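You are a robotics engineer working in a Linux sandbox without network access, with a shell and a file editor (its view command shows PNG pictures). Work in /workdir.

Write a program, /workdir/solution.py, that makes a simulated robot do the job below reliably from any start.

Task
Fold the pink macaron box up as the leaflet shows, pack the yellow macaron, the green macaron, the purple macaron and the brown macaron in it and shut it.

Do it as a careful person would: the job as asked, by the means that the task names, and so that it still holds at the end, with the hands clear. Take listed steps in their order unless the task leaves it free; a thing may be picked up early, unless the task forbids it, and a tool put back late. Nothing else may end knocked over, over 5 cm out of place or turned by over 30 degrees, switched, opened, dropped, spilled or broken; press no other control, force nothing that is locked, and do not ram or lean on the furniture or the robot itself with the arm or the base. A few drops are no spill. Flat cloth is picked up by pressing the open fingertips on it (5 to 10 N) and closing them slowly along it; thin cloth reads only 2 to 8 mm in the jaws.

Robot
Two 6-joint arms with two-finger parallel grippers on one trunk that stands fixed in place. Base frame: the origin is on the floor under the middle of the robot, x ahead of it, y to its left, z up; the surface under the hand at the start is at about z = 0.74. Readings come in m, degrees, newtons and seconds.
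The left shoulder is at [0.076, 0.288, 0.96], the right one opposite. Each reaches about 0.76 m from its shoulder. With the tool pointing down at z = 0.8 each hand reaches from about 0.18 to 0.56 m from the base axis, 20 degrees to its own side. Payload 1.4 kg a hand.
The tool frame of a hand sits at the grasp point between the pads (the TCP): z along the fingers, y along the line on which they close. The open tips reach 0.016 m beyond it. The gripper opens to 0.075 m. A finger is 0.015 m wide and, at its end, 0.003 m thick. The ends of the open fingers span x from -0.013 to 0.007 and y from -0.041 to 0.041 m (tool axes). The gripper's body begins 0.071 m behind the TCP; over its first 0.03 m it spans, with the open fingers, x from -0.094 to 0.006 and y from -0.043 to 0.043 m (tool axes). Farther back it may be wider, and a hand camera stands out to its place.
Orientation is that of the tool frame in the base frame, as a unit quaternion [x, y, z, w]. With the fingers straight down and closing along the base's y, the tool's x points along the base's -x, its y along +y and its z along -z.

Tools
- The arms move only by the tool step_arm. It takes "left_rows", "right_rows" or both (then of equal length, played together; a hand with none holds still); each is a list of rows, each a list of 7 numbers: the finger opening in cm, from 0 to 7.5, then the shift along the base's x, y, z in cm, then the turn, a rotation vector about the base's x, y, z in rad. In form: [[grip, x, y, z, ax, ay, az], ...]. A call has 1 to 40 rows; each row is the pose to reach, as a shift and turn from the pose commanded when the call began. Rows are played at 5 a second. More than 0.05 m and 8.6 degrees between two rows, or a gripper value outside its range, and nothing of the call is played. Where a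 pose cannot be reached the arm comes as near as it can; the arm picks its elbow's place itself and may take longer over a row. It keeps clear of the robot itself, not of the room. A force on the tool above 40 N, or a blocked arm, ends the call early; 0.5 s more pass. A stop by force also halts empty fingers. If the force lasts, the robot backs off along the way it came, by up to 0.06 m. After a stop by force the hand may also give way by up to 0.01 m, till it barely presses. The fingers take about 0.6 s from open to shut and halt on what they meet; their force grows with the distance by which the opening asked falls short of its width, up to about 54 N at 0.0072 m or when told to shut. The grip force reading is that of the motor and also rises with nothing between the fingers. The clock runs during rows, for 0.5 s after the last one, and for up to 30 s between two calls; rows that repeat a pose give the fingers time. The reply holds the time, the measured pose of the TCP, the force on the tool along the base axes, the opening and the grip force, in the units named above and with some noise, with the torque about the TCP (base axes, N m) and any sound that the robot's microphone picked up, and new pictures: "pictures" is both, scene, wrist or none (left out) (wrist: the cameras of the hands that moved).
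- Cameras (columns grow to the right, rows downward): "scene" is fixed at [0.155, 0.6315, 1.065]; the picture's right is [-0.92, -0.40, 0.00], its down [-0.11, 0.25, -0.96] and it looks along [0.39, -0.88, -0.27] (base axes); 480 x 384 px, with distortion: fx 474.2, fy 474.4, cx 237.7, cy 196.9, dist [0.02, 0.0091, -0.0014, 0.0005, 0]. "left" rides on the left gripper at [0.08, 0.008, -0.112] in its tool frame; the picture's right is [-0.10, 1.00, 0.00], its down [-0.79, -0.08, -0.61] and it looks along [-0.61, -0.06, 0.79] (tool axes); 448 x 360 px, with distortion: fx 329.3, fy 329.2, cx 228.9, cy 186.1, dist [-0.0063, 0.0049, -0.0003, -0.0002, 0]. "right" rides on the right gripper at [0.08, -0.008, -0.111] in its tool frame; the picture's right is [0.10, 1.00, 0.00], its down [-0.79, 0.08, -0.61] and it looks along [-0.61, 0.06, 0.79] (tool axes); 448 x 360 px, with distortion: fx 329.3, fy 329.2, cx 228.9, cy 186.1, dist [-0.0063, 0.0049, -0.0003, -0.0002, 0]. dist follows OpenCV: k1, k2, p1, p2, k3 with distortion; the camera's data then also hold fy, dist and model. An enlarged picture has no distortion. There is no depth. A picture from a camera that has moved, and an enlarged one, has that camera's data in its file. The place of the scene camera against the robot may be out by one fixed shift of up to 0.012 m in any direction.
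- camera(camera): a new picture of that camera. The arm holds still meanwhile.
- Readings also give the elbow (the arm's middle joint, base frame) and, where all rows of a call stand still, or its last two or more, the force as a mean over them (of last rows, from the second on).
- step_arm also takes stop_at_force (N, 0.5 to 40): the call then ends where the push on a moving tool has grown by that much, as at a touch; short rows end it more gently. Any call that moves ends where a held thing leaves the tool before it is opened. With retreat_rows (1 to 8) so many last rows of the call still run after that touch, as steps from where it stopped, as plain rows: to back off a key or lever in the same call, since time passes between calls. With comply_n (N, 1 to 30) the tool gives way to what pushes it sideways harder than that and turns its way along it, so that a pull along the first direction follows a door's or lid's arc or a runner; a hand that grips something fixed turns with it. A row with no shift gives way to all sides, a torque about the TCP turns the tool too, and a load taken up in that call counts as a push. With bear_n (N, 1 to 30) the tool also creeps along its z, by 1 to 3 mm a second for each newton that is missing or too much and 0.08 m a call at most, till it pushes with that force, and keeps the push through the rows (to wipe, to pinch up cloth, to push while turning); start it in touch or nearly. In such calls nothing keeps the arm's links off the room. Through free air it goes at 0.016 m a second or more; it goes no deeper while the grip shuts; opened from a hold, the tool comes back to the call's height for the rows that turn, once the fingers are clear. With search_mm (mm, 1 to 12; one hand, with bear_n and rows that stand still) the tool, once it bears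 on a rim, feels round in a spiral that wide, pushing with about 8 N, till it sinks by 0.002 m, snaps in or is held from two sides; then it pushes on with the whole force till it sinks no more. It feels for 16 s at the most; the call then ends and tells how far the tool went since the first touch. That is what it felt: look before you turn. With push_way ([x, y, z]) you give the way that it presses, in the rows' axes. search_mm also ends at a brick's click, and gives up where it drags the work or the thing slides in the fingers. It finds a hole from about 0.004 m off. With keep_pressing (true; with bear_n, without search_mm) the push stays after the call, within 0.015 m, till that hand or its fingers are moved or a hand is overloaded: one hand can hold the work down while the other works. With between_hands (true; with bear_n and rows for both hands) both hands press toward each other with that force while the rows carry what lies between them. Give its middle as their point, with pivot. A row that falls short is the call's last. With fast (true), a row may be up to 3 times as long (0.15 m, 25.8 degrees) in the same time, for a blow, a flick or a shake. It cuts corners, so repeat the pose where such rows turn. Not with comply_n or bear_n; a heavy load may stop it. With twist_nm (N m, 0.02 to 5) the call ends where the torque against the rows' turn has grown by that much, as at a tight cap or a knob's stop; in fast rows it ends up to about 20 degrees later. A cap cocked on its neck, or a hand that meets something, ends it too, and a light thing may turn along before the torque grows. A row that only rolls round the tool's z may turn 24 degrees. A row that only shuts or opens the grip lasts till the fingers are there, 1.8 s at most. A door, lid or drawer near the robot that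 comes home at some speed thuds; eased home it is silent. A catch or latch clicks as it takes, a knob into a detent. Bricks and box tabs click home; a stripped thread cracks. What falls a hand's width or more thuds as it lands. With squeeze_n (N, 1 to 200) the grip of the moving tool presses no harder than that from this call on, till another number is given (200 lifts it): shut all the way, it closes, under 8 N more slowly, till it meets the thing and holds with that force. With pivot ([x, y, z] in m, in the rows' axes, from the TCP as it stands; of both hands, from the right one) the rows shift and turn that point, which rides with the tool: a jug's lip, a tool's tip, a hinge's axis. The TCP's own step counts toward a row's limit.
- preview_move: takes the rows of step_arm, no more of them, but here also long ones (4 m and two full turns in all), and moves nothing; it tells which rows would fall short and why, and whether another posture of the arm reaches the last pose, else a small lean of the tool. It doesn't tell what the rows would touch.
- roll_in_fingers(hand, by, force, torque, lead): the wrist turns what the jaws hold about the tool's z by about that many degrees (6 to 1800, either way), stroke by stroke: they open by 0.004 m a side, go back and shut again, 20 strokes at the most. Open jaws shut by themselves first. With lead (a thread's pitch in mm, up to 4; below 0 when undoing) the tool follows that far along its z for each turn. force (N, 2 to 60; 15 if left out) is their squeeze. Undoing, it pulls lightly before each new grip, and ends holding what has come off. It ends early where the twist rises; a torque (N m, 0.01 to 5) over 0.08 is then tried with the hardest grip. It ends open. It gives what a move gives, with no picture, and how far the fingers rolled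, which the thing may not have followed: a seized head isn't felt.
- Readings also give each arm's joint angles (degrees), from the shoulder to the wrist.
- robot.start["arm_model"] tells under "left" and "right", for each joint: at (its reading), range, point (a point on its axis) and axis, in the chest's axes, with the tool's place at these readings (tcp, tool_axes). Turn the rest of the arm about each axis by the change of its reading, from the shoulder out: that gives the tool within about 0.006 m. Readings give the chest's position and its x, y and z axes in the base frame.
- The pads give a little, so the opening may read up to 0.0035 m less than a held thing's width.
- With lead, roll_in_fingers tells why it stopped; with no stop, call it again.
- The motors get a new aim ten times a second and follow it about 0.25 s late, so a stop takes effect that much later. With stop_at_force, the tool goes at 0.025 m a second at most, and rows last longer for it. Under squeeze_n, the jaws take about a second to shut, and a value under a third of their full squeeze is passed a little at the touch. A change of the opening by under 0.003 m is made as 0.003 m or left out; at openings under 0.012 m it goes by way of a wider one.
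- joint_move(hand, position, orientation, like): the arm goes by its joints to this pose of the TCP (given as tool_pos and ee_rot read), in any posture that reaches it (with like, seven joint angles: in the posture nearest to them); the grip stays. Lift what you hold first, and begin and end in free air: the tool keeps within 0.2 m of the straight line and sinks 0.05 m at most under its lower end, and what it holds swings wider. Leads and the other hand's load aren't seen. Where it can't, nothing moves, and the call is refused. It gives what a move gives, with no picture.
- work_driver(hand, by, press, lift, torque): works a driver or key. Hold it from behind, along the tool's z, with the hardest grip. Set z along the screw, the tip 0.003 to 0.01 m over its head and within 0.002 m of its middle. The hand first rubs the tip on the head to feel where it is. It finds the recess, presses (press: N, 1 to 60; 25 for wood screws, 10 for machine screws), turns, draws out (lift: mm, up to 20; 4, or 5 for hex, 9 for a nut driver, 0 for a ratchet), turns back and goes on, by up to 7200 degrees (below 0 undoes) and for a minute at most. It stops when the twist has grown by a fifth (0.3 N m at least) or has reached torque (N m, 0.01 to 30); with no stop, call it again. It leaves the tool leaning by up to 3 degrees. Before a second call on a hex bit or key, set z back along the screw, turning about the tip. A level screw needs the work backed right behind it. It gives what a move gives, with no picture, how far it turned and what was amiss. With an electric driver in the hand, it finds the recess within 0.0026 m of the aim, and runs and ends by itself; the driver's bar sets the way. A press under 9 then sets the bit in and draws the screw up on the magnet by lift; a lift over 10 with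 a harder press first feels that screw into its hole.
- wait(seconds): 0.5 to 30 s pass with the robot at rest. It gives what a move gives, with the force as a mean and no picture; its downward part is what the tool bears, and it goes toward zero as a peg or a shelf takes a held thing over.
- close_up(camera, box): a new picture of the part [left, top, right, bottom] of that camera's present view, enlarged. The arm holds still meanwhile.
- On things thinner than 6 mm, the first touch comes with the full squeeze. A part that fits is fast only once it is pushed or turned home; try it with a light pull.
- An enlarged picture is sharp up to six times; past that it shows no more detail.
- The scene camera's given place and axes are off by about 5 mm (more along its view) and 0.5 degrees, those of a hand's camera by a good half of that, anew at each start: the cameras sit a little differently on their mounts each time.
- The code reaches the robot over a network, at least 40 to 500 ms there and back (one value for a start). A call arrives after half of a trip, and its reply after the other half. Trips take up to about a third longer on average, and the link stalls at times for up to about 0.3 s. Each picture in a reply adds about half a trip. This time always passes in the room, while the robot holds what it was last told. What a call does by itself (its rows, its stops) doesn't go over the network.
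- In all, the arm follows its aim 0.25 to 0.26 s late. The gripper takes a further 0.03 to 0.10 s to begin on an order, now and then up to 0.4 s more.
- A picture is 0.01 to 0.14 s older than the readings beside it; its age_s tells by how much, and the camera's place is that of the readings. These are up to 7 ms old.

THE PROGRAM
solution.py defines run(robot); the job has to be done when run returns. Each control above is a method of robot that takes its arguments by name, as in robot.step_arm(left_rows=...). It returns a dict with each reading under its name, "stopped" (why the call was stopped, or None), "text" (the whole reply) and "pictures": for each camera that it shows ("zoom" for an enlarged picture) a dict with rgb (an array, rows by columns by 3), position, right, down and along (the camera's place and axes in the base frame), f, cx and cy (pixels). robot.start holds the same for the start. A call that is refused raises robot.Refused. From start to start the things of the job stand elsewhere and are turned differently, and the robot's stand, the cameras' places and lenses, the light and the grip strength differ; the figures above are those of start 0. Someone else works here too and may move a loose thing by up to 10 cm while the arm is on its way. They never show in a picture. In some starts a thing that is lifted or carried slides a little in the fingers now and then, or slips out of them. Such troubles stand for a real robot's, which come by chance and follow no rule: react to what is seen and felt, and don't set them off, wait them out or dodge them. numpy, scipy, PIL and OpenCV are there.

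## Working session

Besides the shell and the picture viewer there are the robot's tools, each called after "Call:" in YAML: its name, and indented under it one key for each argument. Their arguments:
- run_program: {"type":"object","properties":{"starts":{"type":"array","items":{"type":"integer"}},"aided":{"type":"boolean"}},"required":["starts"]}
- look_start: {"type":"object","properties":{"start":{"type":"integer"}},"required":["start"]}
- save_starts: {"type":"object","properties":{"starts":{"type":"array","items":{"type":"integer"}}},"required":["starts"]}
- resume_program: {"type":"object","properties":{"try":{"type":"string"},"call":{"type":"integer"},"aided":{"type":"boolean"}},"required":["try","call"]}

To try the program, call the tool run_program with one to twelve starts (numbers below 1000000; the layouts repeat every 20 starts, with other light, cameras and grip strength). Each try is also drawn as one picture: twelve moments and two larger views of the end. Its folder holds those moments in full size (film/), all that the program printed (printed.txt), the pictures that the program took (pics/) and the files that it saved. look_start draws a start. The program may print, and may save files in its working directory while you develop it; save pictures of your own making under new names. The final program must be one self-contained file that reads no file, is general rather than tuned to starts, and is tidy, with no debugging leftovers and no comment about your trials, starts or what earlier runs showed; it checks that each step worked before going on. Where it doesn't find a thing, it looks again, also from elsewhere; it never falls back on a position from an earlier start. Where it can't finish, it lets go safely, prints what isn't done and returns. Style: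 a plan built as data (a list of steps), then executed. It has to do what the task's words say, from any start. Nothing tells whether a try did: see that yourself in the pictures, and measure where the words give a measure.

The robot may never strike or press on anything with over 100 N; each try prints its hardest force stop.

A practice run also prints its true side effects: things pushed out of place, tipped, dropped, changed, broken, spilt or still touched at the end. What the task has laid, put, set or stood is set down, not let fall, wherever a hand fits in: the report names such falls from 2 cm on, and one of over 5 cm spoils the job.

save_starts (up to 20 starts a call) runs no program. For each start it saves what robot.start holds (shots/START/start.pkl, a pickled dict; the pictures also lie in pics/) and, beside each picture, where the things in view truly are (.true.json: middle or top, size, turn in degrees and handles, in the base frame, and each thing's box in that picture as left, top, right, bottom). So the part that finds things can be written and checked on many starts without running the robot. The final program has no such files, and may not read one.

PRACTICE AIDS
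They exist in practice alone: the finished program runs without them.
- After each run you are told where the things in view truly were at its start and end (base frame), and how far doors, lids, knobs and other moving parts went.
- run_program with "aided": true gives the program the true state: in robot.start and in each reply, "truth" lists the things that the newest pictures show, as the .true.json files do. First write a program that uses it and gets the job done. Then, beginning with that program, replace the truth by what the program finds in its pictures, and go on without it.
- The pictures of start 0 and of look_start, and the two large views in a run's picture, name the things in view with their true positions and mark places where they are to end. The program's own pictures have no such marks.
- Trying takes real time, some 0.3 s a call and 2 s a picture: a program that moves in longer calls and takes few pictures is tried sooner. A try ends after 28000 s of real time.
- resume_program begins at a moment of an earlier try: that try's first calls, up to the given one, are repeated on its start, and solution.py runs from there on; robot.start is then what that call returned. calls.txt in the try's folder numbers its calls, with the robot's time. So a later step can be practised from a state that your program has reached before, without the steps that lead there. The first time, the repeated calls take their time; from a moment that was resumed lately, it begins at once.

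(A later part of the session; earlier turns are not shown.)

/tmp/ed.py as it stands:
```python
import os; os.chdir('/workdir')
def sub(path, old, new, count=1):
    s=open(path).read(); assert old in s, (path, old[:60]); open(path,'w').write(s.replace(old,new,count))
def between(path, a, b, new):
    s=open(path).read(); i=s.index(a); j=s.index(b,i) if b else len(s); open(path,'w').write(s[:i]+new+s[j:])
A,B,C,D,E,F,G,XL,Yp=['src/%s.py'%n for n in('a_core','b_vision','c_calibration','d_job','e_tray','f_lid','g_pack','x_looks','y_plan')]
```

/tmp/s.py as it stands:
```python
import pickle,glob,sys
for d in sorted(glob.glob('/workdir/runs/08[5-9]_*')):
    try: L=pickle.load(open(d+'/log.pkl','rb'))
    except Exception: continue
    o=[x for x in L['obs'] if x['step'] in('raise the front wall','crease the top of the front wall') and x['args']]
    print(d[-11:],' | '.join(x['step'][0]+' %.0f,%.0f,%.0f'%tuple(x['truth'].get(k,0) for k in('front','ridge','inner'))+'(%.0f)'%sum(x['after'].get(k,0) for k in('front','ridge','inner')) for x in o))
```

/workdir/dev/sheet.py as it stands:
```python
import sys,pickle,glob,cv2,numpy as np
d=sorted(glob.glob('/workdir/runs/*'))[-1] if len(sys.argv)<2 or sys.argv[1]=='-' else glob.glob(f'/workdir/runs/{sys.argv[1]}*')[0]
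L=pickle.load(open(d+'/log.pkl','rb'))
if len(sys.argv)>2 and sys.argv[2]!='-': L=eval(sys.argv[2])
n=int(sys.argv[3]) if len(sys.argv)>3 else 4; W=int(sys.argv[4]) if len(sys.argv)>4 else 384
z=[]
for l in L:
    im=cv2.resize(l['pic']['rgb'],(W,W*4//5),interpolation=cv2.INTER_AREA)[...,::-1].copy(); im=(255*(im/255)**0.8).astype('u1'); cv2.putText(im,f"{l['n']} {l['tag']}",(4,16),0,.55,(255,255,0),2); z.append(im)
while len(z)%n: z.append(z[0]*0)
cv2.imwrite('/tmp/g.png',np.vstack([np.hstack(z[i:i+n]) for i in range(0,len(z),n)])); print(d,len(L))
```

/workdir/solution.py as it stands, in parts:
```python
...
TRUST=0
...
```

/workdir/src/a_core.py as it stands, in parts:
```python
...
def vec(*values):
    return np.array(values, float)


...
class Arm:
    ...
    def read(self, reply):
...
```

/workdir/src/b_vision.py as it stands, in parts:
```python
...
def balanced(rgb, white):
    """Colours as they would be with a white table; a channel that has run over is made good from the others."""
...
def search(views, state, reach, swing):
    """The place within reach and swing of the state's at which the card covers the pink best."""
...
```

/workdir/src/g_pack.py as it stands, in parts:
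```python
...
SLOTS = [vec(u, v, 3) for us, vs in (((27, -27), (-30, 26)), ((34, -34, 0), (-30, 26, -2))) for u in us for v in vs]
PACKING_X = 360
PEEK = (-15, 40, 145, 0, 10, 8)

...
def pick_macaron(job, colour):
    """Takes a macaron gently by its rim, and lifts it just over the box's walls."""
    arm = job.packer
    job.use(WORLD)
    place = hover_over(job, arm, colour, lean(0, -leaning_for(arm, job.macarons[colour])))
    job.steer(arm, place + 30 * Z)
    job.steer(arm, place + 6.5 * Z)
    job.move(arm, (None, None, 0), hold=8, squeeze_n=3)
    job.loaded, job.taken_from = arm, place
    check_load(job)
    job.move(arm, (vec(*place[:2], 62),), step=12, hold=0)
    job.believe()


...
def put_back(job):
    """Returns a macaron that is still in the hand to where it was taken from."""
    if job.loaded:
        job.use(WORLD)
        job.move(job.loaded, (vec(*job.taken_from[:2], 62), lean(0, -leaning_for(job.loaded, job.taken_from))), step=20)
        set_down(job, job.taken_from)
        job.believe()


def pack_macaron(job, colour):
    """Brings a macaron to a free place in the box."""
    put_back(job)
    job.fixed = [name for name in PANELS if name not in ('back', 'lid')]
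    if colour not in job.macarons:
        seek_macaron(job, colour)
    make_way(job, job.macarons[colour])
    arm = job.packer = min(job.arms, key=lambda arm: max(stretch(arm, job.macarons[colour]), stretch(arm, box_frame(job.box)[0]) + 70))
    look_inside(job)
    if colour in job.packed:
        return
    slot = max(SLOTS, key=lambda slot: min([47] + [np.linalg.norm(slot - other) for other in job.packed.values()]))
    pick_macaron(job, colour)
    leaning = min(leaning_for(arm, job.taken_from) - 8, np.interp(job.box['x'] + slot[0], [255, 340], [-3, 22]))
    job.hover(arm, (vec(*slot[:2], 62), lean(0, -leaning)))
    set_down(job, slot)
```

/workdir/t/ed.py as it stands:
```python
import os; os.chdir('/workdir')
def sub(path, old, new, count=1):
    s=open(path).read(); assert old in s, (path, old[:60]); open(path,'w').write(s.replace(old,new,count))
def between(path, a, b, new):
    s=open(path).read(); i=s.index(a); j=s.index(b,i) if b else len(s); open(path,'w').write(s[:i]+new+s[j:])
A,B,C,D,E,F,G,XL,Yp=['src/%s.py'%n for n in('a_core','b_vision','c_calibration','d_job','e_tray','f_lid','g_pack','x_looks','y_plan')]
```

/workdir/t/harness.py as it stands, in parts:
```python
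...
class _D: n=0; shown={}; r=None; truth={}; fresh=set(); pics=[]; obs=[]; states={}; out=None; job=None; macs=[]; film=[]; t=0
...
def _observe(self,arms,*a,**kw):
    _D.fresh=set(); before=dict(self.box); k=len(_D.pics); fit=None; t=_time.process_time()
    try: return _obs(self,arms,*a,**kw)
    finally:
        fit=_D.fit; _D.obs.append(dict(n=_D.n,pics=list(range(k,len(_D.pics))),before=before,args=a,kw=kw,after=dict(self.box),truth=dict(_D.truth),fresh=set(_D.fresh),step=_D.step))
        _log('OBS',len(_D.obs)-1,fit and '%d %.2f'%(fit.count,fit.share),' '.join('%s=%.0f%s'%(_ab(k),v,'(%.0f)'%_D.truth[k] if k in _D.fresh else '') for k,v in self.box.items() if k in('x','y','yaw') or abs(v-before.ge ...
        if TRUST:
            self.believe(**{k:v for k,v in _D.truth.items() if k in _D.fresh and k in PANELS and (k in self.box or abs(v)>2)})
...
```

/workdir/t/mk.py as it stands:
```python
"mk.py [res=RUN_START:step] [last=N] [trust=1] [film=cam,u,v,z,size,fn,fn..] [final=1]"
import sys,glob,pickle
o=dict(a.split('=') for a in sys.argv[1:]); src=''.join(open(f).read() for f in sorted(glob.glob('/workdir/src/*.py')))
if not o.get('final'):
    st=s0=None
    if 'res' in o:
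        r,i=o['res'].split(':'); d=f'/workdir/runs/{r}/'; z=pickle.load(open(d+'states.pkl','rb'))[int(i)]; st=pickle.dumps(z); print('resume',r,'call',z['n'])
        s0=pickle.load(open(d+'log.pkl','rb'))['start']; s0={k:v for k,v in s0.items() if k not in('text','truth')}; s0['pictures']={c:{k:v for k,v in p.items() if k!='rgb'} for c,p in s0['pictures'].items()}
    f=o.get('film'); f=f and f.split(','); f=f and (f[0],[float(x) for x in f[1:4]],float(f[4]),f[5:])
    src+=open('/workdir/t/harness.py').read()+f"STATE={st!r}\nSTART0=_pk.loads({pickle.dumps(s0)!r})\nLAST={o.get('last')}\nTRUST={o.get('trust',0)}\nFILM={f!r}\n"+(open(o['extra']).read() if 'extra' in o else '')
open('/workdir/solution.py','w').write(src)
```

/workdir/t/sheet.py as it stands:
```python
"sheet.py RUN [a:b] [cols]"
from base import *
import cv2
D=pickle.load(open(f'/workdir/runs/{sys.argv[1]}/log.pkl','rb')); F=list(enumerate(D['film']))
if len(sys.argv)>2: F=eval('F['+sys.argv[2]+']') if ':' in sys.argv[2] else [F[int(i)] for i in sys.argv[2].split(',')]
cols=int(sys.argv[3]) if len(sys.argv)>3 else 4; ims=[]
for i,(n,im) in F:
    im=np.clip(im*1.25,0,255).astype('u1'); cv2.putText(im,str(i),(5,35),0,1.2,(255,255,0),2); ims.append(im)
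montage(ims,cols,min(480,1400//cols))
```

Call:
resume_program:
  try: "093_start64"
  call: 412
  aided: true

```text
start 64: the program ran to its end; ended at 867 s after 52 calls; force stops 0; side effects: none; picture: runs/098_start64/film.png
truly, at the start (base frame, m): pink macaron box middle [0.355, 0.013, 0.741], turned 162.0 degrees; macaron middle [0.546, 0.011, 0.757], turned -89.0 degrees; pink macaron box inside top [0.354, 0.011, 0.743], turned 162.0 degrees; macaron middle [0.545, 0.091, 0.757], turned -49.0 degrees; macaron middle [0.544, 0.171, 0.757], turned -9.0 degrees; macaron middle [0.543, 0.251, 0.757], turned 31.0 degrees; pink macaron box right back ear middle [0.233, -0.052, 0.741], turned to 0.0 degrees (shut 90.0, open 0.0); pink macaron box back wall middle [0.323, -0.083, 0.741], turned to -0.0 degrees (shut 90.0, open 0.0); pink macaron box right lid wing middle [0.211, -0.149, 0.741], turned to 0.0 degrees (shut 90.0, open 0.0); pink macaron box lid middle [0.293, -0.173, 0.741], turned to -0.0 degrees (shut 90.0, open 0.0); pink macaron box right front ear middle [0.296, 0.14, 0.741], turned to -0.0 degrees (shut 90.0, open 0.0); pink macaron box right side middle [0.264, 0.043, 0.741], turned to -0.0 degrees (shut 90.0, open 0.0); pink macaron box wall top middle [0.395, 0.135, 0.741], turned to -0.0 degrees (shut 90.0, open 0.0); pink macaron box front wall middle [0.386, 0.109, 0.741], turned to -0.0 degrees (shut 90.0, open 0.0); pink macaron box inner wall middle [0.403, 0.16, 0.741], turned to 0.0 degrees (shut 90.0, open 0.0); pink macaron box left back ear middle [0.414, -0.112, 0.741], turned to 0.0 degrees (shut 90.0, open 0.0)
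truly, at the end (base frame, m): pink macaron box middle [0.314, 0.057, 0.741], turned 180.0 degrees; macaron middle [0.546, 0.011, 0.757], turned -89.0 degrees; pink macaron box inside top [0.314, 0.055, 0.743], turned 180.0 degrees; macaron middle [0.545, 0.091, 0.757], turned -49.0 degrees; macaron middle [0.544, 0.171, 0.757], turned -9.0 degrees; macaron middle [0.543, 0.251, 0.757], turned 31.0 degrees; pink macaron box wall top middle [0.314, 0.13, 0.79], turned to 89.2 degrees (shut 90.0, open 0.0); pink macaron box front wall middle [0.314, 0.133, 0.766], turned to 89.4 degrees (shut 90.0, open 0.0); pink macaron box right front ear middle [0.272, 0.13, 0.766], turned to 89.6 degrees (shut 90.0, open 0.0); pink macaron box inner wall middle [0.314, 0.126, 0.766], turned to 90.0 degrees (shut 90.0, open 0.0); pink macaron box left front ear middle [0.357, 0.13, 0.766], turned to 89.6 degrees (shut 90.0, open 0.0); pink macaron box right side middle [0.242, 0.057, 0.766], turned to 89.6 degrees (shut 90.0, open 0.0); pink macaron box left side middle [0.386, 0.056, 0.766], turned to 89.3 degrees (shut 90.0, open 0.0); pink macaron box lid flap middle [0.313, -0.214, 0.789], turned to 66.4 degrees (shut 90.0, open 0.0); pink macaron box right back ear middle [0.269, -0.017, 0.766], turned to 88.7 degrees (shut 90.0, open 0.0); pink macaron box left back ear middle [0.359, -0.017, 0.766], turned to 89.0 degrees (shut 90.0, open 0.0)
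truly, parts that move: pink macaron box right back ear turns from 90 (shut) to 0 (open) degrees: 0 at the start, 0 to 88.7 on the way, 88.7 at the end; pink macaron box back wall turns from 90 (shut) to 0 (open) degrees: -0 at the start, -0 to 9 on the way, 9 at the end; pink macaron box right lid wing turns from 90 (shut) to 0 (open) degrees: 0 at the start, 0 to 172 on the way, 95.2 at the end; pink macaron box lid turns from 90 (shut) to 0 (open) degrees: -0 at the start, -1.7 to 0.1 on the way, -0.5 at the end; pink macaron box right front ear turns from 90 (shut) to 0 (open) degrees: -0 at the start, -0 to 89.6 on the way, 89.6 at the end; pink macaron box right side turns from 90 (shut) to 0 (open) degrees: -0 at the start, -0 to 89.6 on the way, 89.6 at the end; pink macaron box wall top turns from 90 (shut) to 0 (open) degrees: -0 at the start, -0 to 90.1 on the way, 89.2 at the end; pink macaron box front wall turns from 90 (shut) to 0 (open) degrees: -0 at the start, -0 to 89.5 on the way, 89.4 at the end
 | x=314 y=57 nbe=89 bac~8 nw~95 nfe=90 nea=90 rid=89 fro=89 inn=90 fbe=89 fla=66 fw~95 ffe=90 far=89
```

```bash
cd /workdir; awk '$1>=555 && $1<=640' runs/093_start63/log.txt | sed 's/  */ /g; s/ff \[0. 0. 0.\]//' | grep -v -E " (rise|steer|touch) " | cut -c1-170 | head -60; grep -E "!|TROUBLE" runs/098_start64/log.txt | cut -c1-200
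```

```text
555 OBS 36 163 0.82 x=362(365) y=-18(-19) yaw=-0(-1) nbe=85(89) rid=84(88) inn=96(91) 0s
555 mac yellow 0.88 [385.9 -51.3] true [388. -52. 14.]
555 mac green 0.83 [389.4 7.5] true [394. 7. 14.]
555 mac purple 0.89 [535.2 11.2] true [538. 9. 17.]
555 mac brown 0.90 [535.4 -69.1] true [538. -71. 17.]
555 == 24 pack the purple macaron t=1058
555 -- try 1
557 park r aim [ 310. -330. 220.] off [ 0.3 -0.2 0.5] felt [-1. 0. 1.]  w74.7 g0 T0.3
559 park l aim [-15. 40. 145.] off [ 0.4 -0.9 0.1] felt [-5. 4. 1.]  w74.7 g0 T0.5
560 OBS 37 153 0.76 x=363(365) y=-19(-19) yaw=-1(-1) nbe=85(89) rid=84(88) inn=96(91) 0s
560 mac yellow 0.89 [386.7 -53.7] true [388. -52. 14.]
560 mac green 0.84 [390.4 5.5] true [394. 7. 14.]
560 mac purple 0.89 [537.1 8.5] true [538. 9. 17.]
560 mac brown 0.92 [537.3 -71.4] true [538. -71. 17.]
561 hover_over l aim [496.1 12.6 110. ] off [-1.8 1.1 0.3] felt [ 2. -3. 0.]  w68.8 g0 T-0.3
562 hover_over l aim [500.1 12.6 72.6] off [-1.1 1.3 -0.2] felt [ 1. -1. -0.]  w68.8 g0 T0.4
563 mac purple 0.91 [533.9 12. ] true [538. 9. 17.]
564 hover_over l aim [515.4 12. 43.4] off [0.4 1.1 1.1] felt [ 4. -3. -1.]  w68.8 g0 T-0.5
565 mac purple 0.91 [535.1 12.9] true [538. 9. 17.]
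568 pick_macaron l aim [535.1 12.9 12.5] off [ 1. -0.2 -0.8] felt [-0. 0. -1.]  w44.8 g6 T1.2
569 pick_macaron l aim [535.1 12.9 62. ] off [ 1.8 -0.3 -1.3] felt [ 0. -0. 3.]  w44.8 g6 T-1.9
570 pack_macaron l aim [-27. -30. 62.] off [ 3.9 -1.3 1.1] felt [-3. 4. 1.]  w44.8 g7 T0.6
571 OBS 38 58 0.69 x=277(280) y=-46(-45) yaw=-2(-3) nbe=85(89) rid=84(88) inn=96(91) bac=30(34) 1s
572 pack_macaron l aim [-27. -30. 62.] off [ 0.5 0.2 -1. ] felt [-2. 4. 1.]  w44.8 g7 T0.4
573 OBS 39 62 0.74 x=223(224) y=-66(-66) yaw=2(1) nbe=85(89) rid=84(88) inn=96(91) 0s
574 ! left hand out of reach, approached as far as the arm can: row 3 (row 3: the arm would meet the robot's body; short by 0.005 m and 0.0 degrees)
574 pack_macaron l aim [-22.9 -28.9 61.2] o felt [ 1. -5. -0.] ff [0. 0. 0.] w44.8 g6 T-0.6
574 TROUBLE a pose was out of reach
575 back_off r aim [ 77.1 -266.8 220. ] off [ 0.3 -0.5 0.1] felt [-0. 0. 2.]  w74.7 g0 T0.0
576 back_off r aim [ 66.4 -276.7 288.2] off [ 0.4 -0.4 -0. ] felt [ 3. -2. -0.]  w74.7 g0 T-0.3
577 withdraw r aim [ 66.9 -350.3 298. ] off [ 1.2 -1.9 -0.5] felt [ 3. -2. 2.]  w74.7 g0 T-0.5
579 park r aim [ -49.5 -320.5 214.5] off [-0.6 -1.1 -1.7] felt [-0. 1. 2.]  w74.7 g0 T0.1
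580 back_off l aim [-22.9 -28.9 61.2] off [-0.2 0.5 -0. ] felt [ 1. -3. -0.]  w44.8 g6 T-0.3
581 back_off l aim [-44. -28.5 127.4] off [ 1.8 1.8 -0.3] felt [-1. 1. 1.]  w44.8 g6 T-1.0
583 park l aim [ 0. 210. 150.] off [ 0.5 1. -1.6] felt [-2. 1. 0.]  w44.8 g7 T0.3
585 park l aim [ 0. 210. 150.] off [-0.7 0.9 -0.9] felt [1. 1. 1.]  w44.8 g6 T0.3
587 OBS 40 253 0.57 x=223(224) y=-67(-66) yaw=2(1) rid=84(88) inn=96(91) fw=93(96) 1s
589 park r aim [ 310. -330. 220.] off [ 0.7 0.2 -0.8] felt [ 2. -0. -0.]  w74.7 g0 T-0.1
591 park l aim [-15. 40. 145.] off [ 0.9 -0.7 0.6] felt [ 3. -4. -0.]  w44.8 g6 T-0.5
592 OBS 41 96 0.73 x=222(224) y=-65(-66) yaw=2(1) nbe=85(89) rid=84(88) inn=96(91) fw=93(96) 0s
592 -- try 2
593 put_back l aim [535.1 12.9 62. ] off [-1.1 -0.5 -1. ] felt [ 6. -4. -1.]  w44.8 g6 T-0.9
606 set_down l aim [535.1 12.9 14.6] off [0.7 0.2 0.2] felt [ 1. -1. -2.]  w54.8 g0 T0.8
607 set_down l aim [535.1 12.9 60. ] off [ 1.9 2.2 -1.1] felt [-0. -0. 2.]  w54.8 g0 T-1.1
608 set_down l aim [535.1 12.9 60. ] off [ 2. 2.4 -0.8] felt [-0. -0. 2.]  w74.7 g0 T-1.4
610 park r aim [ 310. -330. 220.] off [ 0.7 -0.2 -1.2] felt [-2. 1. 1.]  w74.7 g0 T0.2
612 park l aim [370.5 150. 220. ] off [0.5 0.5 0.9] felt [-3. 1. -1.]  w74.7 g0 T0.4
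615 park l aim [370.5 150. 220. ] off [-0.3 0.8 0.5] felt [-5. 2. -1.]  w74.7 g0 T0.2
618 park l aim [300. 150. 220.] off [ 1.9 -0. 0. ] felt [-3. 1. 2.]  w74.7 g0 T0.2
621 park l aim [310. 330. 220.] off [-0.6 -0.8 -0.5] felt [ 4. -0. -1.]  w74.7 g0 T-0.3
623 park r aim [ 370.5 -150. 220. ] off [ 0.3 -1. -0.3] felt [ 3. -1. 1.]  w74.7 g0 T-0.5
626 park r aim [ 370.5 -150. 220. ] off [ 0. -1.7 -0.5] felt [-5. -1. -1.]  w74.7 g0 T0.4
629 park r aim [ 300. -150. 220.] off [-0.1 -1.7 -0.3] felt [-3. -2. 1.]  w74.7 g0 T0.2
630 mac purple 0.82 [536.7 12.6] true [540. 11. 17.]
630 mac purple 0.82 [536.5 13.7] true [540. 11. 17.]
630 mac purple 0.81 [535.2 12.3] true [540. 11. 17.]
630 mac purple 0.83 [534.3 16.5] true [540. 11. 17.]
630 mac purple 0.86 [537.7 15.7] true [540. 11. 17.]
630 mac purple 0.84 [535. 16.4] true [540. 11. 17.]
630 mac brown 0.81 [534. -69.6] true [538. -71. 17.]
427    ! every row is in reach
441    ! right hand would fall short: row 8, 9, 10 (row 8: the arm would meet the other arm; short by 0.005 m and 0.0 degrees; another posture of the arm reaches the last pose)
442    ! every row is in reach
```

```bash
cd /workdir; cat > t/boxmoves.py <<'E'
import re,glob,sys
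import numpy as np
for f in sorted(glob.glob('/workdir/runs/%s_start*/log.txt'%sys.argv[1])):
    last=None; step=''; out=[]
    for l in open(f):
        if ' == ' in l: step=l.split(' == ')[1]
        m=re.search(r'OBS \d+ \d+ [\d.]+ x=-?\d+\((-?\d+)\) y=-?\d+\((-?\d+)\)',l)
        if 'carry_box' in l: last=None
        if m:
            p=np.array(m.groups(),float)
            if last is not None and 'pack' in step and abs(p-last).max()>2: out.append('%s@%s:%s'%(step.split()[0],l.split()[0],(p-last).astype(int).tolist()))
            last=p
    if out: print(f.split('/')[3],*out)
E
python3 t/boxmoves.py '0[89]*'
```

```text
085_start42 22@562:[-67, -32]
085_start45 22@532:[-3, -1]
085_start50 21@515:[3, -1]
086_start42 22@580:[-8, -4]
093_start63 24@571:[-85, -26] 24@573:[-56, -21]
093_start74 23@583:[1, 3]
```

```bash
cd /workdir/t; cat > /tmp/e4.py <<'E'
exec(open('/workdir/t/ed.py').read())
sub('/workdir/t/harness.py',"""'%.0fs'%(_time.process_time()-t))
        if TRUST""","""'%.0fs'%(_time.process_time()-t),*[m for m in _D.macs if m[2]>30])
        if TRUST""")
E
python3 /tmp/e4.py; python3 mk.py res=093_start63:24 last=25 film=scene,60,-20,50,200,pack_macaron,pick_macaron
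```

```text
resume 093_start63 call 555
```

Call:
resume_program:
  try: "093_start63"
  call: 555
  aided: true

```text
start 63: the program ran to its end; ended at 1109 s after 36 calls; force stops 0; side effects: none; picture: runs/099_start63/film.png
truly, at the start (base frame, m): pink macaron box middle [0.322, 0.075, 0.741], turned 157.0 degrees; macaron middle [0.539, 0.169, 0.757], turned 90.0 degrees; pink macaron box inside top [0.321, 0.073, 0.743], turned 157.0 degrees; macaron middle [0.539, 0.089, 0.757], turned 130.0 degrees; macaron middle [0.538, 0.009, 0.757], turned 170.0 degrees; macaron middle [0.538, -0.071, 0.757], turned -150.0 degrees; pink macaron box inner wall middle [0.383, 0.217, 0.741], turned to 0.0 degrees (shut 90.0, open 0.0); pink macaron box wall top middle [0.372, 0.192, 0.741], turned to -0.0 degrees (shut 90.0, open 0.0); pink macaron box front wall middle [0.361, 0.167, 0.741], turned to -0.0 degrees (shut 90.0, open 0.0); pink macaron box right front ear middle [0.274, 0.206, 0.741], turned to -0.0 degrees (shut 90.0, open 0.0); pink macaron box left front ear middle [0.45, 0.131, 0.741], turned to -0.0 degrees (shut 90.0, open 0.0); pink macaron box lid middle [0.245, -0.106, 0.741], turned to -0.0 degrees (shut 90.0, open 0.0); pink macaron box right side middle [0.234, 0.112, 0.741], turned to -0.0 degrees (shut 90.0, open 0.0); beaded ring middle [0.33, 0.445, 0.745], turned -90.0 degrees; pink macaron box left lid wing middle [0.322, -0.142, 0.741], turned to 0.0 degrees (shut 90.0, open 0.0); pink macaron box back wall middle [0.282, -0.018, 0.741], turned to -0.0 degrees (shut 90.0, open 0.0)
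truly, at the end (base frame, m): pink macaron box middle [0.364, -0.02, 0.741], turned 179.0 degrees; macaron middle [0.388, -0.053, 0.754], turned 89.0 degrees; pink macaron box inside top [0.364, -0.021, 0.743], turned 179.0 degrees; macaron middle [0.393, 0.007, 0.754], turned 129.0 degrees; macaron middle [0.336, -0.047, 0.754], turned 169.0 degrees; macaron middle [0.538, -0.071, 0.757], turned -150.0 degrees; pink macaron box wall top middle [0.366, 0.054, 0.79], turned to 88.2 degrees (shut 90.0, open 0.0); pink macaron box inner wall middle [0.366, 0.05, 0.766], turned to 91.0 degrees (shut 90.0, open 0.0); pink macaron box front wall middle [0.366, 0.057, 0.766], turned to 89.4 degrees (shut 90.0, open 0.0); pink macaron box lid flap middle [0.36, -0.242, 0.878], turned to 65.7 degrees (shut 90.0, open 0.0); pink macaron box right side middle [0.292, -0.018, 0.766], turned to 89.5 degrees (shut 90.0, open 0.0); pink macaron box left side middle [0.436, -0.021, 0.766], turned to 89.2 degrees (shut 90.0, open 0.0); pink macaron box right back ear middle [0.318, -0.092, 0.766], turned to 88.8 degrees (shut 90.0, open 0.0); pink macaron box left back ear middle [0.407, -0.094, 0.766], turned to 89.5 degrees (shut 90.0, open 0.0); pink macaron box back wall middle [0.362, -0.116, 0.755], turned to 34.8 degrees (shut 90.0, open 0.0); pink macaron box right lid wing middle [0.296, -0.181, 0.83], turned to 95.5 degrees (shut 90.0, open 0.0)
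truly, parts that move: pink macaron box inner wall turns from 90 (shut) to 0 (open) degrees: 0 at the start, -3.2 to 109.5 on the way, 91 at the end; pink macaron box wall top turns from 90 (shut) to 0 (open) degrees: -0 at the start, -0 to 113.5 on the way, 88.2 at the end; pink macaron box front wall turns from 90 (shut) to 0 (open) degrees: -0 at the start, -0.1 to 90.5 on the way, 89.4 at the end; pink macaron box right front ear turns from 90 (shut) to 0 (open) degrees: -0 at the start, -72.9 to 165.6 on the way, 89.6 at the end; pink macaron box left front ear turns from 90 (shut) to 0 (open) degrees: -0 at the start, -75.9 to 167.8 on the way, 89.6 at the end; pink macaron box lid turns from 90 (shut) to 0 (open) degrees: -0 at the start, -0.4 to 18.3 on the way, 4.2 at the end; pink macaron box right side turns from 90 (shut) to 0 (open) degrees: -0 at the start, -0 to 159.4 on the way, 89.5 at the end; pink macaron box left lid wing turns from 90 (shut) to 0 (open) degrees: 0 at the start, -0.1 to 172 on the way, 96.1 at the end
 | x=364 y=-20 yaw=-1 inn=91 rid=88 fro=89 nfe=90 ffe=90 lid~4 nea=90 fw~96 bac~35 fla=66 nbe=89 far=89 fbe=90 nw~96
```

```bash
cd /workdir; sed 's/  */ /g; s/ff \[0. 0. 0.\]//' runs/099_start63/log.txt | grep -E "OBS|pick_|pack_|film" | cut -c1-170; cd t; python3 sheet.py 099_start63 0:6 3
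```

```text
560 OBS 0 152 0.78 x=363(365) y=-19(-19) yaw=-1(-1) nbe=85(89) rid=84(88) inn=96(91) 0s
568 pick_macaron l aim [535.5 13. 12.5] off [ 0.5 -0.3 -0.9] felt [ 1. -1. -0.]  w44.4 g6 T0.2
569 film 0 x=365 y=-19 yaw=-1 inn=91 rid=88 fro=89 nfe~90 ffe=90 lid~4 nea~90 fw~96 bac=35 fla=66 nbe~89 far=89 fbe=90 nw~96
570 pick_macaron l aim [535.5 13. 62. ] off [ 1.9 -0.5 -0.8] felt [-3. 3. 2.]  w44.4 g6 T-0.4
571 film 1 
572 pack_macaron l aim [-27. -30. 62.] off [-0.3 0.1 -0.3] felt [-0. 2. 2.]  w44.4 g6 T-0.3
573 film 2 x=364 y=-20
574 OBS 1 116 0.75 x=361(364) y=-17(-20) yaw=-0(-1) nbe=85(89) rid=84(88) inn=96(91) 0s [338. -49. 62.]
591 OBS 2 155 0.79 x=361(364) y=-18(-20) yaw=-1(-1) nbe=85(89) rid=84(88) inn=96(91) 0s
```

View /tmp/g.png

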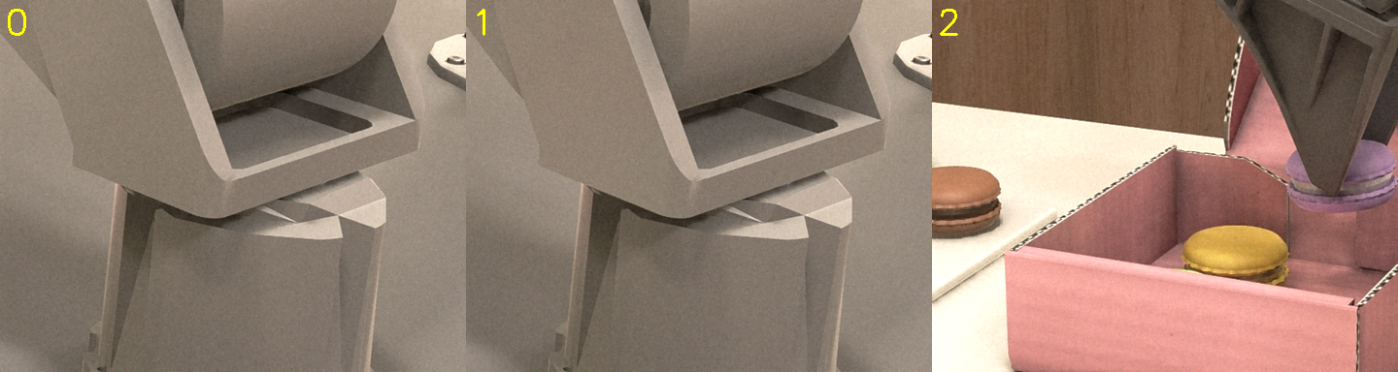

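```bash
cd /workdir/t; cat > /tmp/e5.py <<'E'
exec(open('/workdir/t/ed.py').read())
sub(G,"PACKING_X = 360\n","PACKING_X, OVER_WALLS = 360, 74\n")
sub(G,"(vec(*place[:2], 62),), step=12, hold=0)","(vec(*place[:2], OVER_WALLS),), step=12, hold=2)")
sub(G,"vec(*job.taken_from[:2], 62)","vec(*job.taken_from[:2], OVER_WALLS)")
sub(G,"(vec(*slot[:2], 62), lean","(vec(*slot[:2], OVER_WALLS), lean")
E
python3 /tmp/e5.py
python3 mk.py; sed -n 75,250p ../src/e_tray.py
```

```text
            return
    get_ready()
    job.move(arm, (crease.point(52, 2.5),), step=6)
    job.move(arm, (crease.point(45.5, 2.5), None, None, crease.push(4.8, 0)), step=2)
    stops = []
    for angle, depth, force in ((15, 6, 7.2), (22, 7, 8), (30, 8, 8), (42, 10, 8), (58, 12, 6.4)):
        stops.append((crease.behind(angle, 48)[0] - depth * crease.push(-.12, 1), None, None,
                      crease.push(force, .3 * force * cos_sin(angle)[0])))
    job.move(arm, *stops, step=3)
    angles = (75, 95, 115, 132, 144, 153, 160, 163)
    job.track(arm, [crease.behind(angle, 38, np.interp(angle, [130, 150], [5, 8])) for angle in angles])
    job.move(arm, *(crease.behind(angle, 40) for angle in angles[:0:-1]), (crease.point(12, 80),), step=8)
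    job.believe(**{side: 90})


def side_choices(side):
    """The ears of a side that has been folded far enough stand a little outward."""
    return [{side: angle, f'{side} front ear': ears, f'{side} back ear': ears}
            for angle in range(0, 101, 5) for ears in ((0, -10, -20, -30, -40) if angle > 70 else (0,))]


def fold_ear(job, side, end):
    """Sweeps an ear round with one pad, then pinches it flat against its side."""
    arm, s, name = job.left if end == 'front' else job.right, SIDES[side], f'{side} {end} ear'
    t = arm.side
    station(job, arm, f'{side} ears')

    def sweep(angle, z=None, force=2):
        cos, sin = cos_sin(angle)
        along, outside = vec(-s * sin, t * cos, 0), vec(s * cos, t * sin, 0)
        opening = np.interp(angle, [-30, 30], [60, 30])
        axes = turn(s * t * np.interp(angle, [-10, 30], [0, 38]) * Z) @ lean(-90 * t, 8 * s, 28 * t)
        pad = vec(71.5 * s, 73 * t, z or np.interp(angle, [40, 70], [12, 30])) + np.interp(angle, [-66, -50], [44, 50]) * along + 2 * outside
        return pad - s * t * opening / 2 * axes[:, 1], axes, opening, -force * outside

    def jaws(inner, outer, v, z=33, force=0):
        return vec(s * (inner + outer) / 2, t * v, z), lean(-90 * t, 0, 28 * t), outer - inner, -t * force * Y

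    job.rise(arm)
    job.move(arm, sweep(-66, 85, 0), hold=2)
    job.move(arm, sweep(-66, force=0), step=15)
    job.move(arm, *map(sweep, range(-45, 76, 15)), step=5)
    job.move(arm, sweep(45, 32, 0), sweep(30, 70, 0), jaws(62, 92, 125, 70), jaws(62, 92, 125), step=12)
    job.move(arm, jaws(48, 88, 112, force=1), jaws(35, 86, 95, force=2), jaws(33, 86, 78, force=2), step=5)
    job.move(arm, jaws(33, 83, 64, force=2), jaws(37, 77, 53, force=2), jaws(47, 72, 46, force=1), step=4)
    job.move(arm, jaws(61, 72, 46), hold=3)
    job.move(arm, jaws(3, 72, 46), jaws(3, 72, 52, 75), step=8)
    job.believe(**{name: 85})


def square_side(job, side):
    """Pushes a side that leans out back to upright."""
    arm, s = job.left, SIDES[side]
    station(job, arm, f'{side} ears')
    job.rise(arm)
    arm.tip = vec(0, 30 * s, 16)
    job.move(arm, (vec(92 * s, 40, 100), lean(-90, 0, 28), 60), (vec(92 * s, 40, 36),), (vec(80 * s, 40, 36),),
             (vec(72 * s, 40, 36), None, None, -3 * s * X), step=10, hold=3)
    job.move(arm, (vec(80 * s, 40, 36),), (vec(92 * s, 40, 36),), step=6)
    job.believe(**{side: 89})


# ---------------------------------------------------------------- the double front wall

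FRONT = ('front', 'ridge', 'inner')
TRAY = {'far': 90, 'near': 90, 'far front ear': 90, 'near front ear': 90, 'front': 90, 'ridge': 90, 'inner': 90}
STRIP_CHOICES = grid(dict(front=(0, 56), ridge=(0, 72)), 8)
FRONT_CHOICES = grid(dict(front=(15, 65), ridge=(55, 65), inner=(10, 70)), 10) + [dict(front=90, ridge=r, inner=180 - r) for r in (76, 84, 92)]


def raise_front(job):
    """Gets under the end of the front strip and stands the strip up."""
    arm = job.left
    crease = Crease(0, 114, (0, 1))

    def get_ready():
        station(job, arm, 'front')
        reach_table(job, arm, crease, 62, vec(7, 37.5, 16), lean(0, -10, 7))

    def under(angle, radius, depth, force):
        c, s = cos_sin(angle)
        return crease.point(radius * c - 37.5, radius * s - depth), None, None, crease.push(force, .3 * force * c)

    if job.angle(*FRONT) < 9:
        get_ready()
        pry(job, arm, crease, 62, 50)
        job.inspect(arm, ACROSS, grid(dict(front=(0, 8), ridge=(0, 32)), 4))
    get_ready()
    job.move(arm, (crease.point(66, 2.5),), step=6)
    job.move(arm, (crease.point(59, 2.5), None, None, crease.push(3, 0)), step=2)
    job.move(arm, under(12, 98, 7, 4), under(25, 96, 10, 4), under(45, 94, 13, 4), under(65, 93, 14, 3.5),
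             under(80, 93, 14, 3), under(90, 93, 14, 3), step=3)
    job.move(arm, under(75, 93, 14, 0), under(60, 93, 14, 0), (vec(0, 150, 90),), (vec(0, 150, 110),), step=10)
    job.believe(front=25, ridge=30, inner=0)


def tips(inner, outer, push=(0, 0), u=0):
    """A stop with the left hand's fingertips at these places (v, z) on both sides of the front strip."""
    across = vec(*outer) - inner
    return (vec(u, *(across / 2 + inner)), lean(0, 0, -np.degrees(np.arctan2(across[1], across[0]))),
            np.linalg.norm(across), vec(0, *push))


def lift_wall(job):
    """Brings the outer finger behind the front wall, and the inner one over the strip's end."""
    station(job, job.left, 'front')
    job.rise(job.left, 105)
    job.move(job.left, tips((150, 125), (190, 85)))
    job.move(job.left, tips((125, 88), (160, 30)), tips((105, 84), (125, 14)), step=7)


def crease_ridge(job):
    """Takes the strip just above the wall's top and bends it there, which makes the wall's top fold first later on."""
    arm = job.left

    def bent(wall, strip, force=0, opening=0, reach=3):
        (c, s), (cos, sin) = cos_sin(wall), cos_sin(strip)
        return vec(-4, 76.5 + 48.1 * c + reach * cos, 1.5 + 48.1 * s + reach * sin), lean(0, 0, 90 - strip), opening, force * vec(0, s, -c)

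    lift_wall(job)
    job.move(arm, tips((85, 88), (112, 25), (-1, 2)), tips((50, 72), (96, 36), (-3, 1)), tips((28, 44), (79, 42), (-4, 0), -4), step=7)
    job.move(arm, tips((60, 45), (78, 45), (-4, 0), -4), tips((66, 52), (78, 52), (-4, 2), -4), step=5)
    job.move(arm, bent(90, 90, -3, reach=2.5), hold=3)
    job.move(arm, *(bent(*stop) for stop in ((80, 92, 1), (70, 94, 2), (60, 96, 4), (45, 100, 5), (30, 104, 6),
                                             (15, 108, 7), (2, 112, 9), (0, 118, 12))), step=5, hold=3)
    job.move(arm, bent(10, 100), bent(30, 100), bent(50, 115), bent(28, 95), bent(28, 95, 0, 25), bent(28, 95, 0, 25, 65), step=6)
    job.believe(front=26, ridge=55)


def roll_front(job):
    """Rolls the inner wall over between the fingers, pinches the double wall and presses its tabs into their slots."""
    arm = job.left
    if job.angle(*FRONT) < 240:
        job.hands.heard = ''
        lift_wall(job)
        job.move(arm, tips((90, 94), (110, 23), (-1, 2)), tips((70, 98), (95, 29), (-3, 1)), tips((56, 99), (80, 31), (-4, 0)),
                 step=7, hold=2)
        job.track(arm, [tips((52, 84), (80, 31), (-4.5, 0)), tips((49, 72), (80, 31), (-4.5, 0)), tips((45, 58), (80, 32), (-3, -2))])
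        job.move(arm, tips((44, 42), (80, 33), (-1.5, -4)), tips((48, 28), (79, 27), (-1, -4)), tips((53, 16), (79, 16), (-1, -2)),
                 step=4, angle=5)
    else:
        station(job, arm, 'front')
        job.rise(arm)
        job.move(arm, tips((50, 85), (90, 85)), tips((50, 18), (90, 18)), step=15)
    job.move(arm, (vec(0, 72, 17), None, 0, 4 * Z), hold=6, squeeze_n=200)
    job.move(arm, (vec(0, 73, 17), None, 0, -4 * Z), hold=3, squeeze_n=12)
    for squeeze, z in ((12, 16), (11, 15), (9, 14), (8, 13), (7, 12), (6, 10)):
        job.move(arm, (vec(0, 73, z), None, 0, -12 * Z), step=1, hold=3, squeeze_n=squeeze)
        if 'click' in job.hands.heard:
            break
    job.move(arm, (vec(0, 73, z), None, 14, -3 * Z), (vec(0, 73, 17), None, 28), (vec(0, 73, 75),), step=8, squeeze_n=200)
    job.believe(front=90, ridge=82, inner=98)


def seat_front(job):
    """Presses the top of the double wall flat, which sinks the tabs fully."""
    arm = job.left
    job.park(job.right, ASIDE)
    job.inspect(arm, ALONG)
    arm.tip = vec(-2, 0, 16)
    for v in (67.5, 70, 65):
        job.move(arm, (vec(0, v, 80), lean(-90, 0, -17), 0))
        job.steer(arm, vec(0, v, 57))
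        job.move(arm, *((vec(0, v, z), None, None, force * vec(0, -.22, -1)) for z, force in ((54, 3), (54, 12), (53, 20), (52, 25))),
                 step=1, hold=2)
        _, reached_v, reached_z = arm.felt()[1]
        away = v + 2 if reached_z > 44 else 50 if reached_v < v else 90
        job.move(arm, (vec(0, away, 52),), (vec(0, away, 75),), step=8)
        if reached_z > 44:
            break
    job.believe(**TRAY)
    job.fixed = list(TRAY)
```

Call:
run_program:
  starts: [62,1044,1033,1046,1051,1054,1022,1007,1032,1025,1043,1056]
  aided: true

```text
start 62: the program ran to its end; ended at 1185 s after 657 calls; force stops 0; side effects: none; picture: runs/100_start62/film.png
truly, at the start (base frame, m): pink macaron box middle [0.332, -0.008, 0.741], turned -173.0 degrees; macaron middle [0.535, 0.101, 0.757], turned 91.0 degrees; pink macaron box inside top [0.332, -0.009, 0.743], turned -173.0 degrees; macaron middle [0.537, 0.021, 0.757], turned 131.0 degrees; macaron middle [0.538, -0.059, 0.757], turned 171.0 degrees; macaron middle [0.54, -0.139, 0.757], turned -149.0 degrees; pink macaron box wall top middle [0.317, 0.12, 0.741], turned to -0.0 degrees (shut 90.0, open 0.0); pink macaron box inner wall middle [0.314, 0.146, 0.741], turned to 0.0 degrees (shut 90.0, open 0.0); pink macaron box front wall middle [0.32, 0.092, 0.741], turned to -0.0 degrees (shut 90.0, open 0.0); pink macaron box back wall middle [0.343, -0.108, 0.741], turned to -0.0 degrees (shut 90.0, open 0.0); pink macaron box right back ear middle [0.249, -0.118, 0.741], turned to 0.0 degrees (shut 90.0, open 0.0); pink macaron box right front ear middle [0.225, 0.083, 0.741], turned to -0.0 degrees (shut 90.0, open 0.0); pink macaron box left front ear middle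 [0.415, 0.105, 0.741], turned to -0.0 degrees (shut 90.0, open 0.0); pink macaron box right side middle [0.237, -0.019, 0.741], turned to -0.0 degrees (shut 90.0, open 0.0); pink macaron box lid middle [0.355, -0.203, 0.741], turned to 0.0 degrees (shut 90.0, open 0.0); pink macaron box right lid wing middle [0.27, -0.216, 0.741], turned to 0.0 degrees (shut 90.0, open 0.0)
truly, at the end (base frame, m): pink macaron box middle [0.336, 0.072, 0.741], turned 178.0 degrees; pink macaron box wall top middle [0.338, 0.146, 0.79], turned to 83.7 degrees (shut 90.0, open 0.0); pink macaron box front wall middle [0.338, 0.149, 0.766], turned to 89.4 degrees (shut 90.0, open 0.0); pink macaron box right front ear middle [0.295, 0.147, 0.766], turned to 89.6 degrees (shut 90.0, open 0.0); pink macaron box inner wall middle [0.338, 0.142, 0.766], turned to 95.4 degrees (shut 90.0, open 0.0); pink macaron box lid flap middle [0.337, 0.137, 0.766], turned to 85.5 degrees (shut 90.0, open 0.0); pink macaron box lid middle [0.335, 0.065, 0.787], turned to 94.2 degrees (shut 90.0, open 0.0); pink macaron box right lid wing middle [0.27, 0.069, 0.769], turned to 95.4 degrees (shut 90.0, open 0.0); pink macaron box right side middle [0.264, 0.074, 0.766], turned to 89.6 degrees (shut 90.0, open 0.0); pink macaron box left lid wing middle [0.401, 0.066, 0.769], turned to 95.8 degrees (shut 90.0, open 0.0); pink macaron box left side middle [0.407, 0.07, 0.766], turned to 89.6 degrees (shut 90.0, open 0.0); pink macaron box back wall middle [0.333, -0.006, 0.766], turned to 87.5 degrees (shut 90.0, open 0.0); pink macaron box right back ear middle [0.289, 0.0, 0.766], turned to 89.4 degrees (shut 90.0, open 0.0); beaded ring middle [0.33, 0.345, 0.745], turned -90.0 degrees; ribbed ring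 middle [0.425, 0.345, 0.747], turned -90.0 degrees; spacer ring middle [0.33, 0.435, 0.745], turned -90.0 degrees
truly, parts that move: pink macaron box wall top turns from 90 (shut) to 0 (open) degrees: -0 at the start, -0 to 97.8 on the way, 83.7 at the end; pink macaron box inner wall turns from 90 (shut) to 0 (open) degrees: 0 at the start, -3.6 to 110.7 on the way, 95.4 at the end; pink macaron box front wall turns from 90 (shut) to 0 (open) degrees: -0 at the start, -0.1 to 90.5 on the way, 89.4 at the end; pink macaron box back wall turns from 90 (shut) to 0 (open) degrees: -0 at the start, -1.4 to 90.5 on the way, 87.5 at the end; pink macaron box right back ear turns from 90 (shut) to 0 (open) degrees: 0 at the start, -77.2 to 167 on the way, 89.4 at the end; pink macaron box right front ear turns from 90 (shut) to 0 (open) degrees: -0 at the start, -77.3 to 167.3 on the way, 89.6 at the end; pink macaron box left front ear turns from 90 (shut) to 0 (open) degrees: -0 at the start, -77 to 162.9 on the way, 89.6 at the end; pink macaron box right side turns from 90 (shut) to 0 (open) degrees: -0 at the start, -0 to 160.7 on the way, 89.6 at the end
 | x=336 y=72 yaw=-2 rid=84 inn=95 fro=89 bac~36 nbe~89 nfe=90 ffe=90 nea=90 lid=94 nw=95 fla=86 far~89 fw=96 fbe~88

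start 1044: the program ran to its end; ended at 1230 s after 673 calls; force stops 0; side effects: none; picture: runs/100_start1044/film.png
truly, at the start (base frame, m): pink macaron box middle [0.355, 0.013, 0.741], turned 162.0 degrees; macaron middle [0.546, 0.011, 0.757], turned -89.0 degrees; pink macaron box inside top [0.354, 0.011, 0.743], turned 162.0 degrees; macaron middle [0.545, 0.091, 0.757], turned -49.0 degrees; macaron middle [0.544, 0.171, 0.757], turned -9.0 degrees; macaron middle [0.543, 0.251, 0.757], turned 31.0 degrees; pink macaron box back wall middle [0.323, -0.083, 0.741], turned to -0.0 degrees (shut 90.0, open 0.0); pink macaron box inner wall middle [0.403, 0.16, 0.741], turned to 0.0 degrees (shut 90.0, open 0.0); pink macaron box right front ear middle [0.296, 0.14, 0.741], turned to -0.0 degrees (shut 90.0, open 0.0); pink macaron box wall top middle [0.395, 0.135, 0.741], turned to -0.0 degrees (shut 90.0, open 0.0); pink macaron box right back ear middle [0.233, -0.052, 0.741], turned to 0.0 degrees (shut 90.0, open 0.0); pink macaron box front wall middle [0.386, 0.109, 0.741], turned to -0.0 degrees (shut 90.0, open 0.0); pink macaron box left back ear middle [0.414, -0.112, 0.741], turned to 0.0 degrees (shut 90.0, open 0.0); pink macaron box lid middle [0.293, -0.173, 0.741], turned to -0.0 degrees (shut 90.0, open 0.0); pink macaron box right side middle [0.264, 0.043, 0.741], turned to -0.0 degrees (shut 90.0, open 0.0); pink macaron box left side middle [0.446, -0.017, 0.741], turned to -0.0 degrees (shut 90.0, open 0.0)
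truly, at the end (base frame, m): pink macaron box middle [0.336, 0.076, 0.741], turned 180.0 degrees; pink macaron box inside top [0.336, 0.075, 0.743], turned 180.0 degrees; pink macaron box wall top middle [0.336, 0.15, 0.79], turned to 89.6 degrees (shut 90.0, open 0.0); pink macaron box front wall middle [0.336, 0.153, 0.766], turned to 89.4 degrees (shut 90.0, open 0.0); pink macaron box right front ear middle [0.294, 0.15, 0.766], turned to 89.6 degrees (shut 90.0, open 0.0); pink macaron box lid flap middle [0.336, 0.141, 0.763], turned to 84.6 degrees (shut 90.0, open 0.0); pink macaron box lid middle [0.336, 0.069, 0.786], turned to 95.1 degrees (shut 90.0, open 0.0); pink macaron box right side middle [0.264, 0.076, 0.766], turned to 89.7 degrees (shut 90.0, open 0.0); pink macaron box right lid wing middle [0.27, 0.072, 0.768], turned to 94.3 degrees (shut 90.0, open 0.0); pink macaron box left lid wing middle [0.401, 0.071, 0.768], turned to 95.1 degrees (shut 90.0, open 0.0); pink macaron box left side middle [0.407, 0.076, 0.766], turned to 89.7 degrees (shut 90.0, open 0.0); pink macaron box back wall middle [0.336, -0.001, 0.766], turned to 87.6 degrees (shut 90.0, open 0.0); pink macaron box right back ear middle [0.291, 0.003, 0.766], turned to 89.4 degrees (shut 90.0, open 0.0); long plate middle [0.545, 0.131, 0.743], turned 91.0 degrees; roller handle middle [0.52, 0.445, 0.767], turned -90.0 degrees; leaflet middle [0.694, 0.05, 0.873], turned -90.0 degrees
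truly, parts that move: pink macaron box back wall turns from 90 (shut) to 0 (open) degrees: -0 at the start, -1.4 to 90.5 on the way, 87.6 at the end; pink macaron box inner wall turns from 90 (shut) to 0 (open) degrees: 0 at the start, -0.6 to 106.7 on the way, 89.6 at the end; pink macaron box right front ear turns from 90 (shut) to 0 (open) degrees: -0 at the start, -70.5 to 165.1 on the way, 89.6 at the end; pink macaron box wall top turns from 90 (shut) to 0 (open) degrees: -0 at the start, -0 to 98.2 on the way, 89.6 at the end; pink macaron box right back ear turns from 90 (shut) to 0 (open) degrees: 0 at the start, -70.5 to 167.1 on the way, 89.4 at the end; pink macaron box front wall turns from 90 (shut) to 0 (open) degrees: -0 at the start, -0.1 to 90.5 on the way, 89.4 at the end; pink macaron box left back ear turns from 90 (shut) to 0 (open) degrees: 0 at the start, -75 to 165.9 on the way, 89.5 at the end; pink macaron box lid turns from 90 (shut) to 0 (open) degrees: -0 at the start, -1.6 to 95.1 on the way, 95.1 at the end
 | x=336 y=76 bac~35 inn=90 nfe=90 rid=90 nbe~90 fro=89 fbe~89 lid=95 nea=90 far~90 fla=85 fw=95 nw=94 ffe=90

start 1033: the program ran to its end; ended at 1586 s after 775 calls; force stops 0; side effects: none; picture: runs/100_start1033/film.png
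truly, at the start (base frame, m): pink macaron box middle [0.274, 0.037, 0.741], turned 159.0 degrees; macaron middle [0.495, 0.194, 0.757], turned 88.0 degrees; pink macaron box inside top [0.273, 0.035, 0.743], turned 159.0 degrees; macaron middle [0.493, 0.114, 0.757], turned 128.0 degrees; macaron middle [0.49, 0.034, 0.757], turned 168.0 degrees; macaron middle [0.488, -0.046, 0.757], turned -152.0 degrees; pink macaron box back wall middle [0.238, -0.057, 0.741], turned to -0.0 degrees (shut 90.0, open 0.0); pink macaron box left back ear middle [0.327, -0.091, 0.741], turned to 0.0 degrees (shut 90.0, open 0.0); pink macaron box lid middle [0.204, -0.146, 0.741], turned to -0.0 degrees (shut 90.0, open 0.0); pink macaron box left lid wing middle [0.283, -0.18, 0.741], turned to 0.0 degrees (shut 90.0, open 0.0); pink macaron box right back ear middle [0.149, -0.023, 0.741], turned to 0.0 degrees (shut 90.0, open 0.0); pink macaron box left side middle [0.363, 0.003, 0.741], turned to -0.0 degrees (shut 90.0, open 0.0); pink macaron box wall top middle [0.32, 0.157, 0.741], turned to -0.0 degrees (shut 90.0, open 0.0); pink macaron box inner wall middle [0.329, 0.182, 0.741], turned to 0.0 degrees (shut 90.0, open 0.0); pink macaron box right front ear middle [0.221, 0.167, 0.741], turned to -0.0 degrees (shut 90.0, open 0.0); pink macaron box front wall middle [0.31, 0.131, 0.741], turned to -0.0 degrees (shut 90.0, open 0.0)
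truly, at the end (base frame, m): pink macaron box middle [0.338, 0.076, 0.741], turned 179.0 degrees; pink macaron box wall top middle [0.339, 0.15, 0.79], turned to 88.6 degrees (shut 90.0, open 0.0); pink macaron box front wall middle [0.339, 0.153, 0.766], turned to 89.4 degrees (shut 90.0, open 0.0); pink macaron box lid flap middle [0.339, 0.141, 0.767], turned to 86.1 degrees (shut 90.0, open 0.0); pink macaron box lid middle [0.338, 0.069, 0.788], turned to 93.6 degrees (shut 90.0, open 0.0); pink macaron box right lid wing middle [0.273, 0.073, 0.77], turned to 97.4 degrees (shut 90.0, open 0.0); pink macaron box right side middle [0.267, 0.077, 0.766], turned to 91.2 degrees (shut 90.0, open 0.0); pink macaron box left lid wing middle [0.402, 0.071, 0.77], turned to 97.6 degrees (shut 90.0, open 0.0); pink macaron box left side middle [0.409, 0.075, 0.766], turned to 89.7 degrees (shut 90.0, open 0.0); pink macaron box back wall middle [0.337, -0.001, 0.766], turned to 87.5 degrees (shut 90.0, open 0.0); pink macaron box right back ear middle [0.293, 0.003, 0.765], turned to 89.5 degrees (shut 90.0, open 0.0); long plate middle [0.491, 0.074, 0.743], turned -92.0 degrees; roller handle middle [0.47, 0.395, 0.767], turned -90.0 degrees; leaflet middle [0.644, 0.011, 0.873], turned -90.0 degrees
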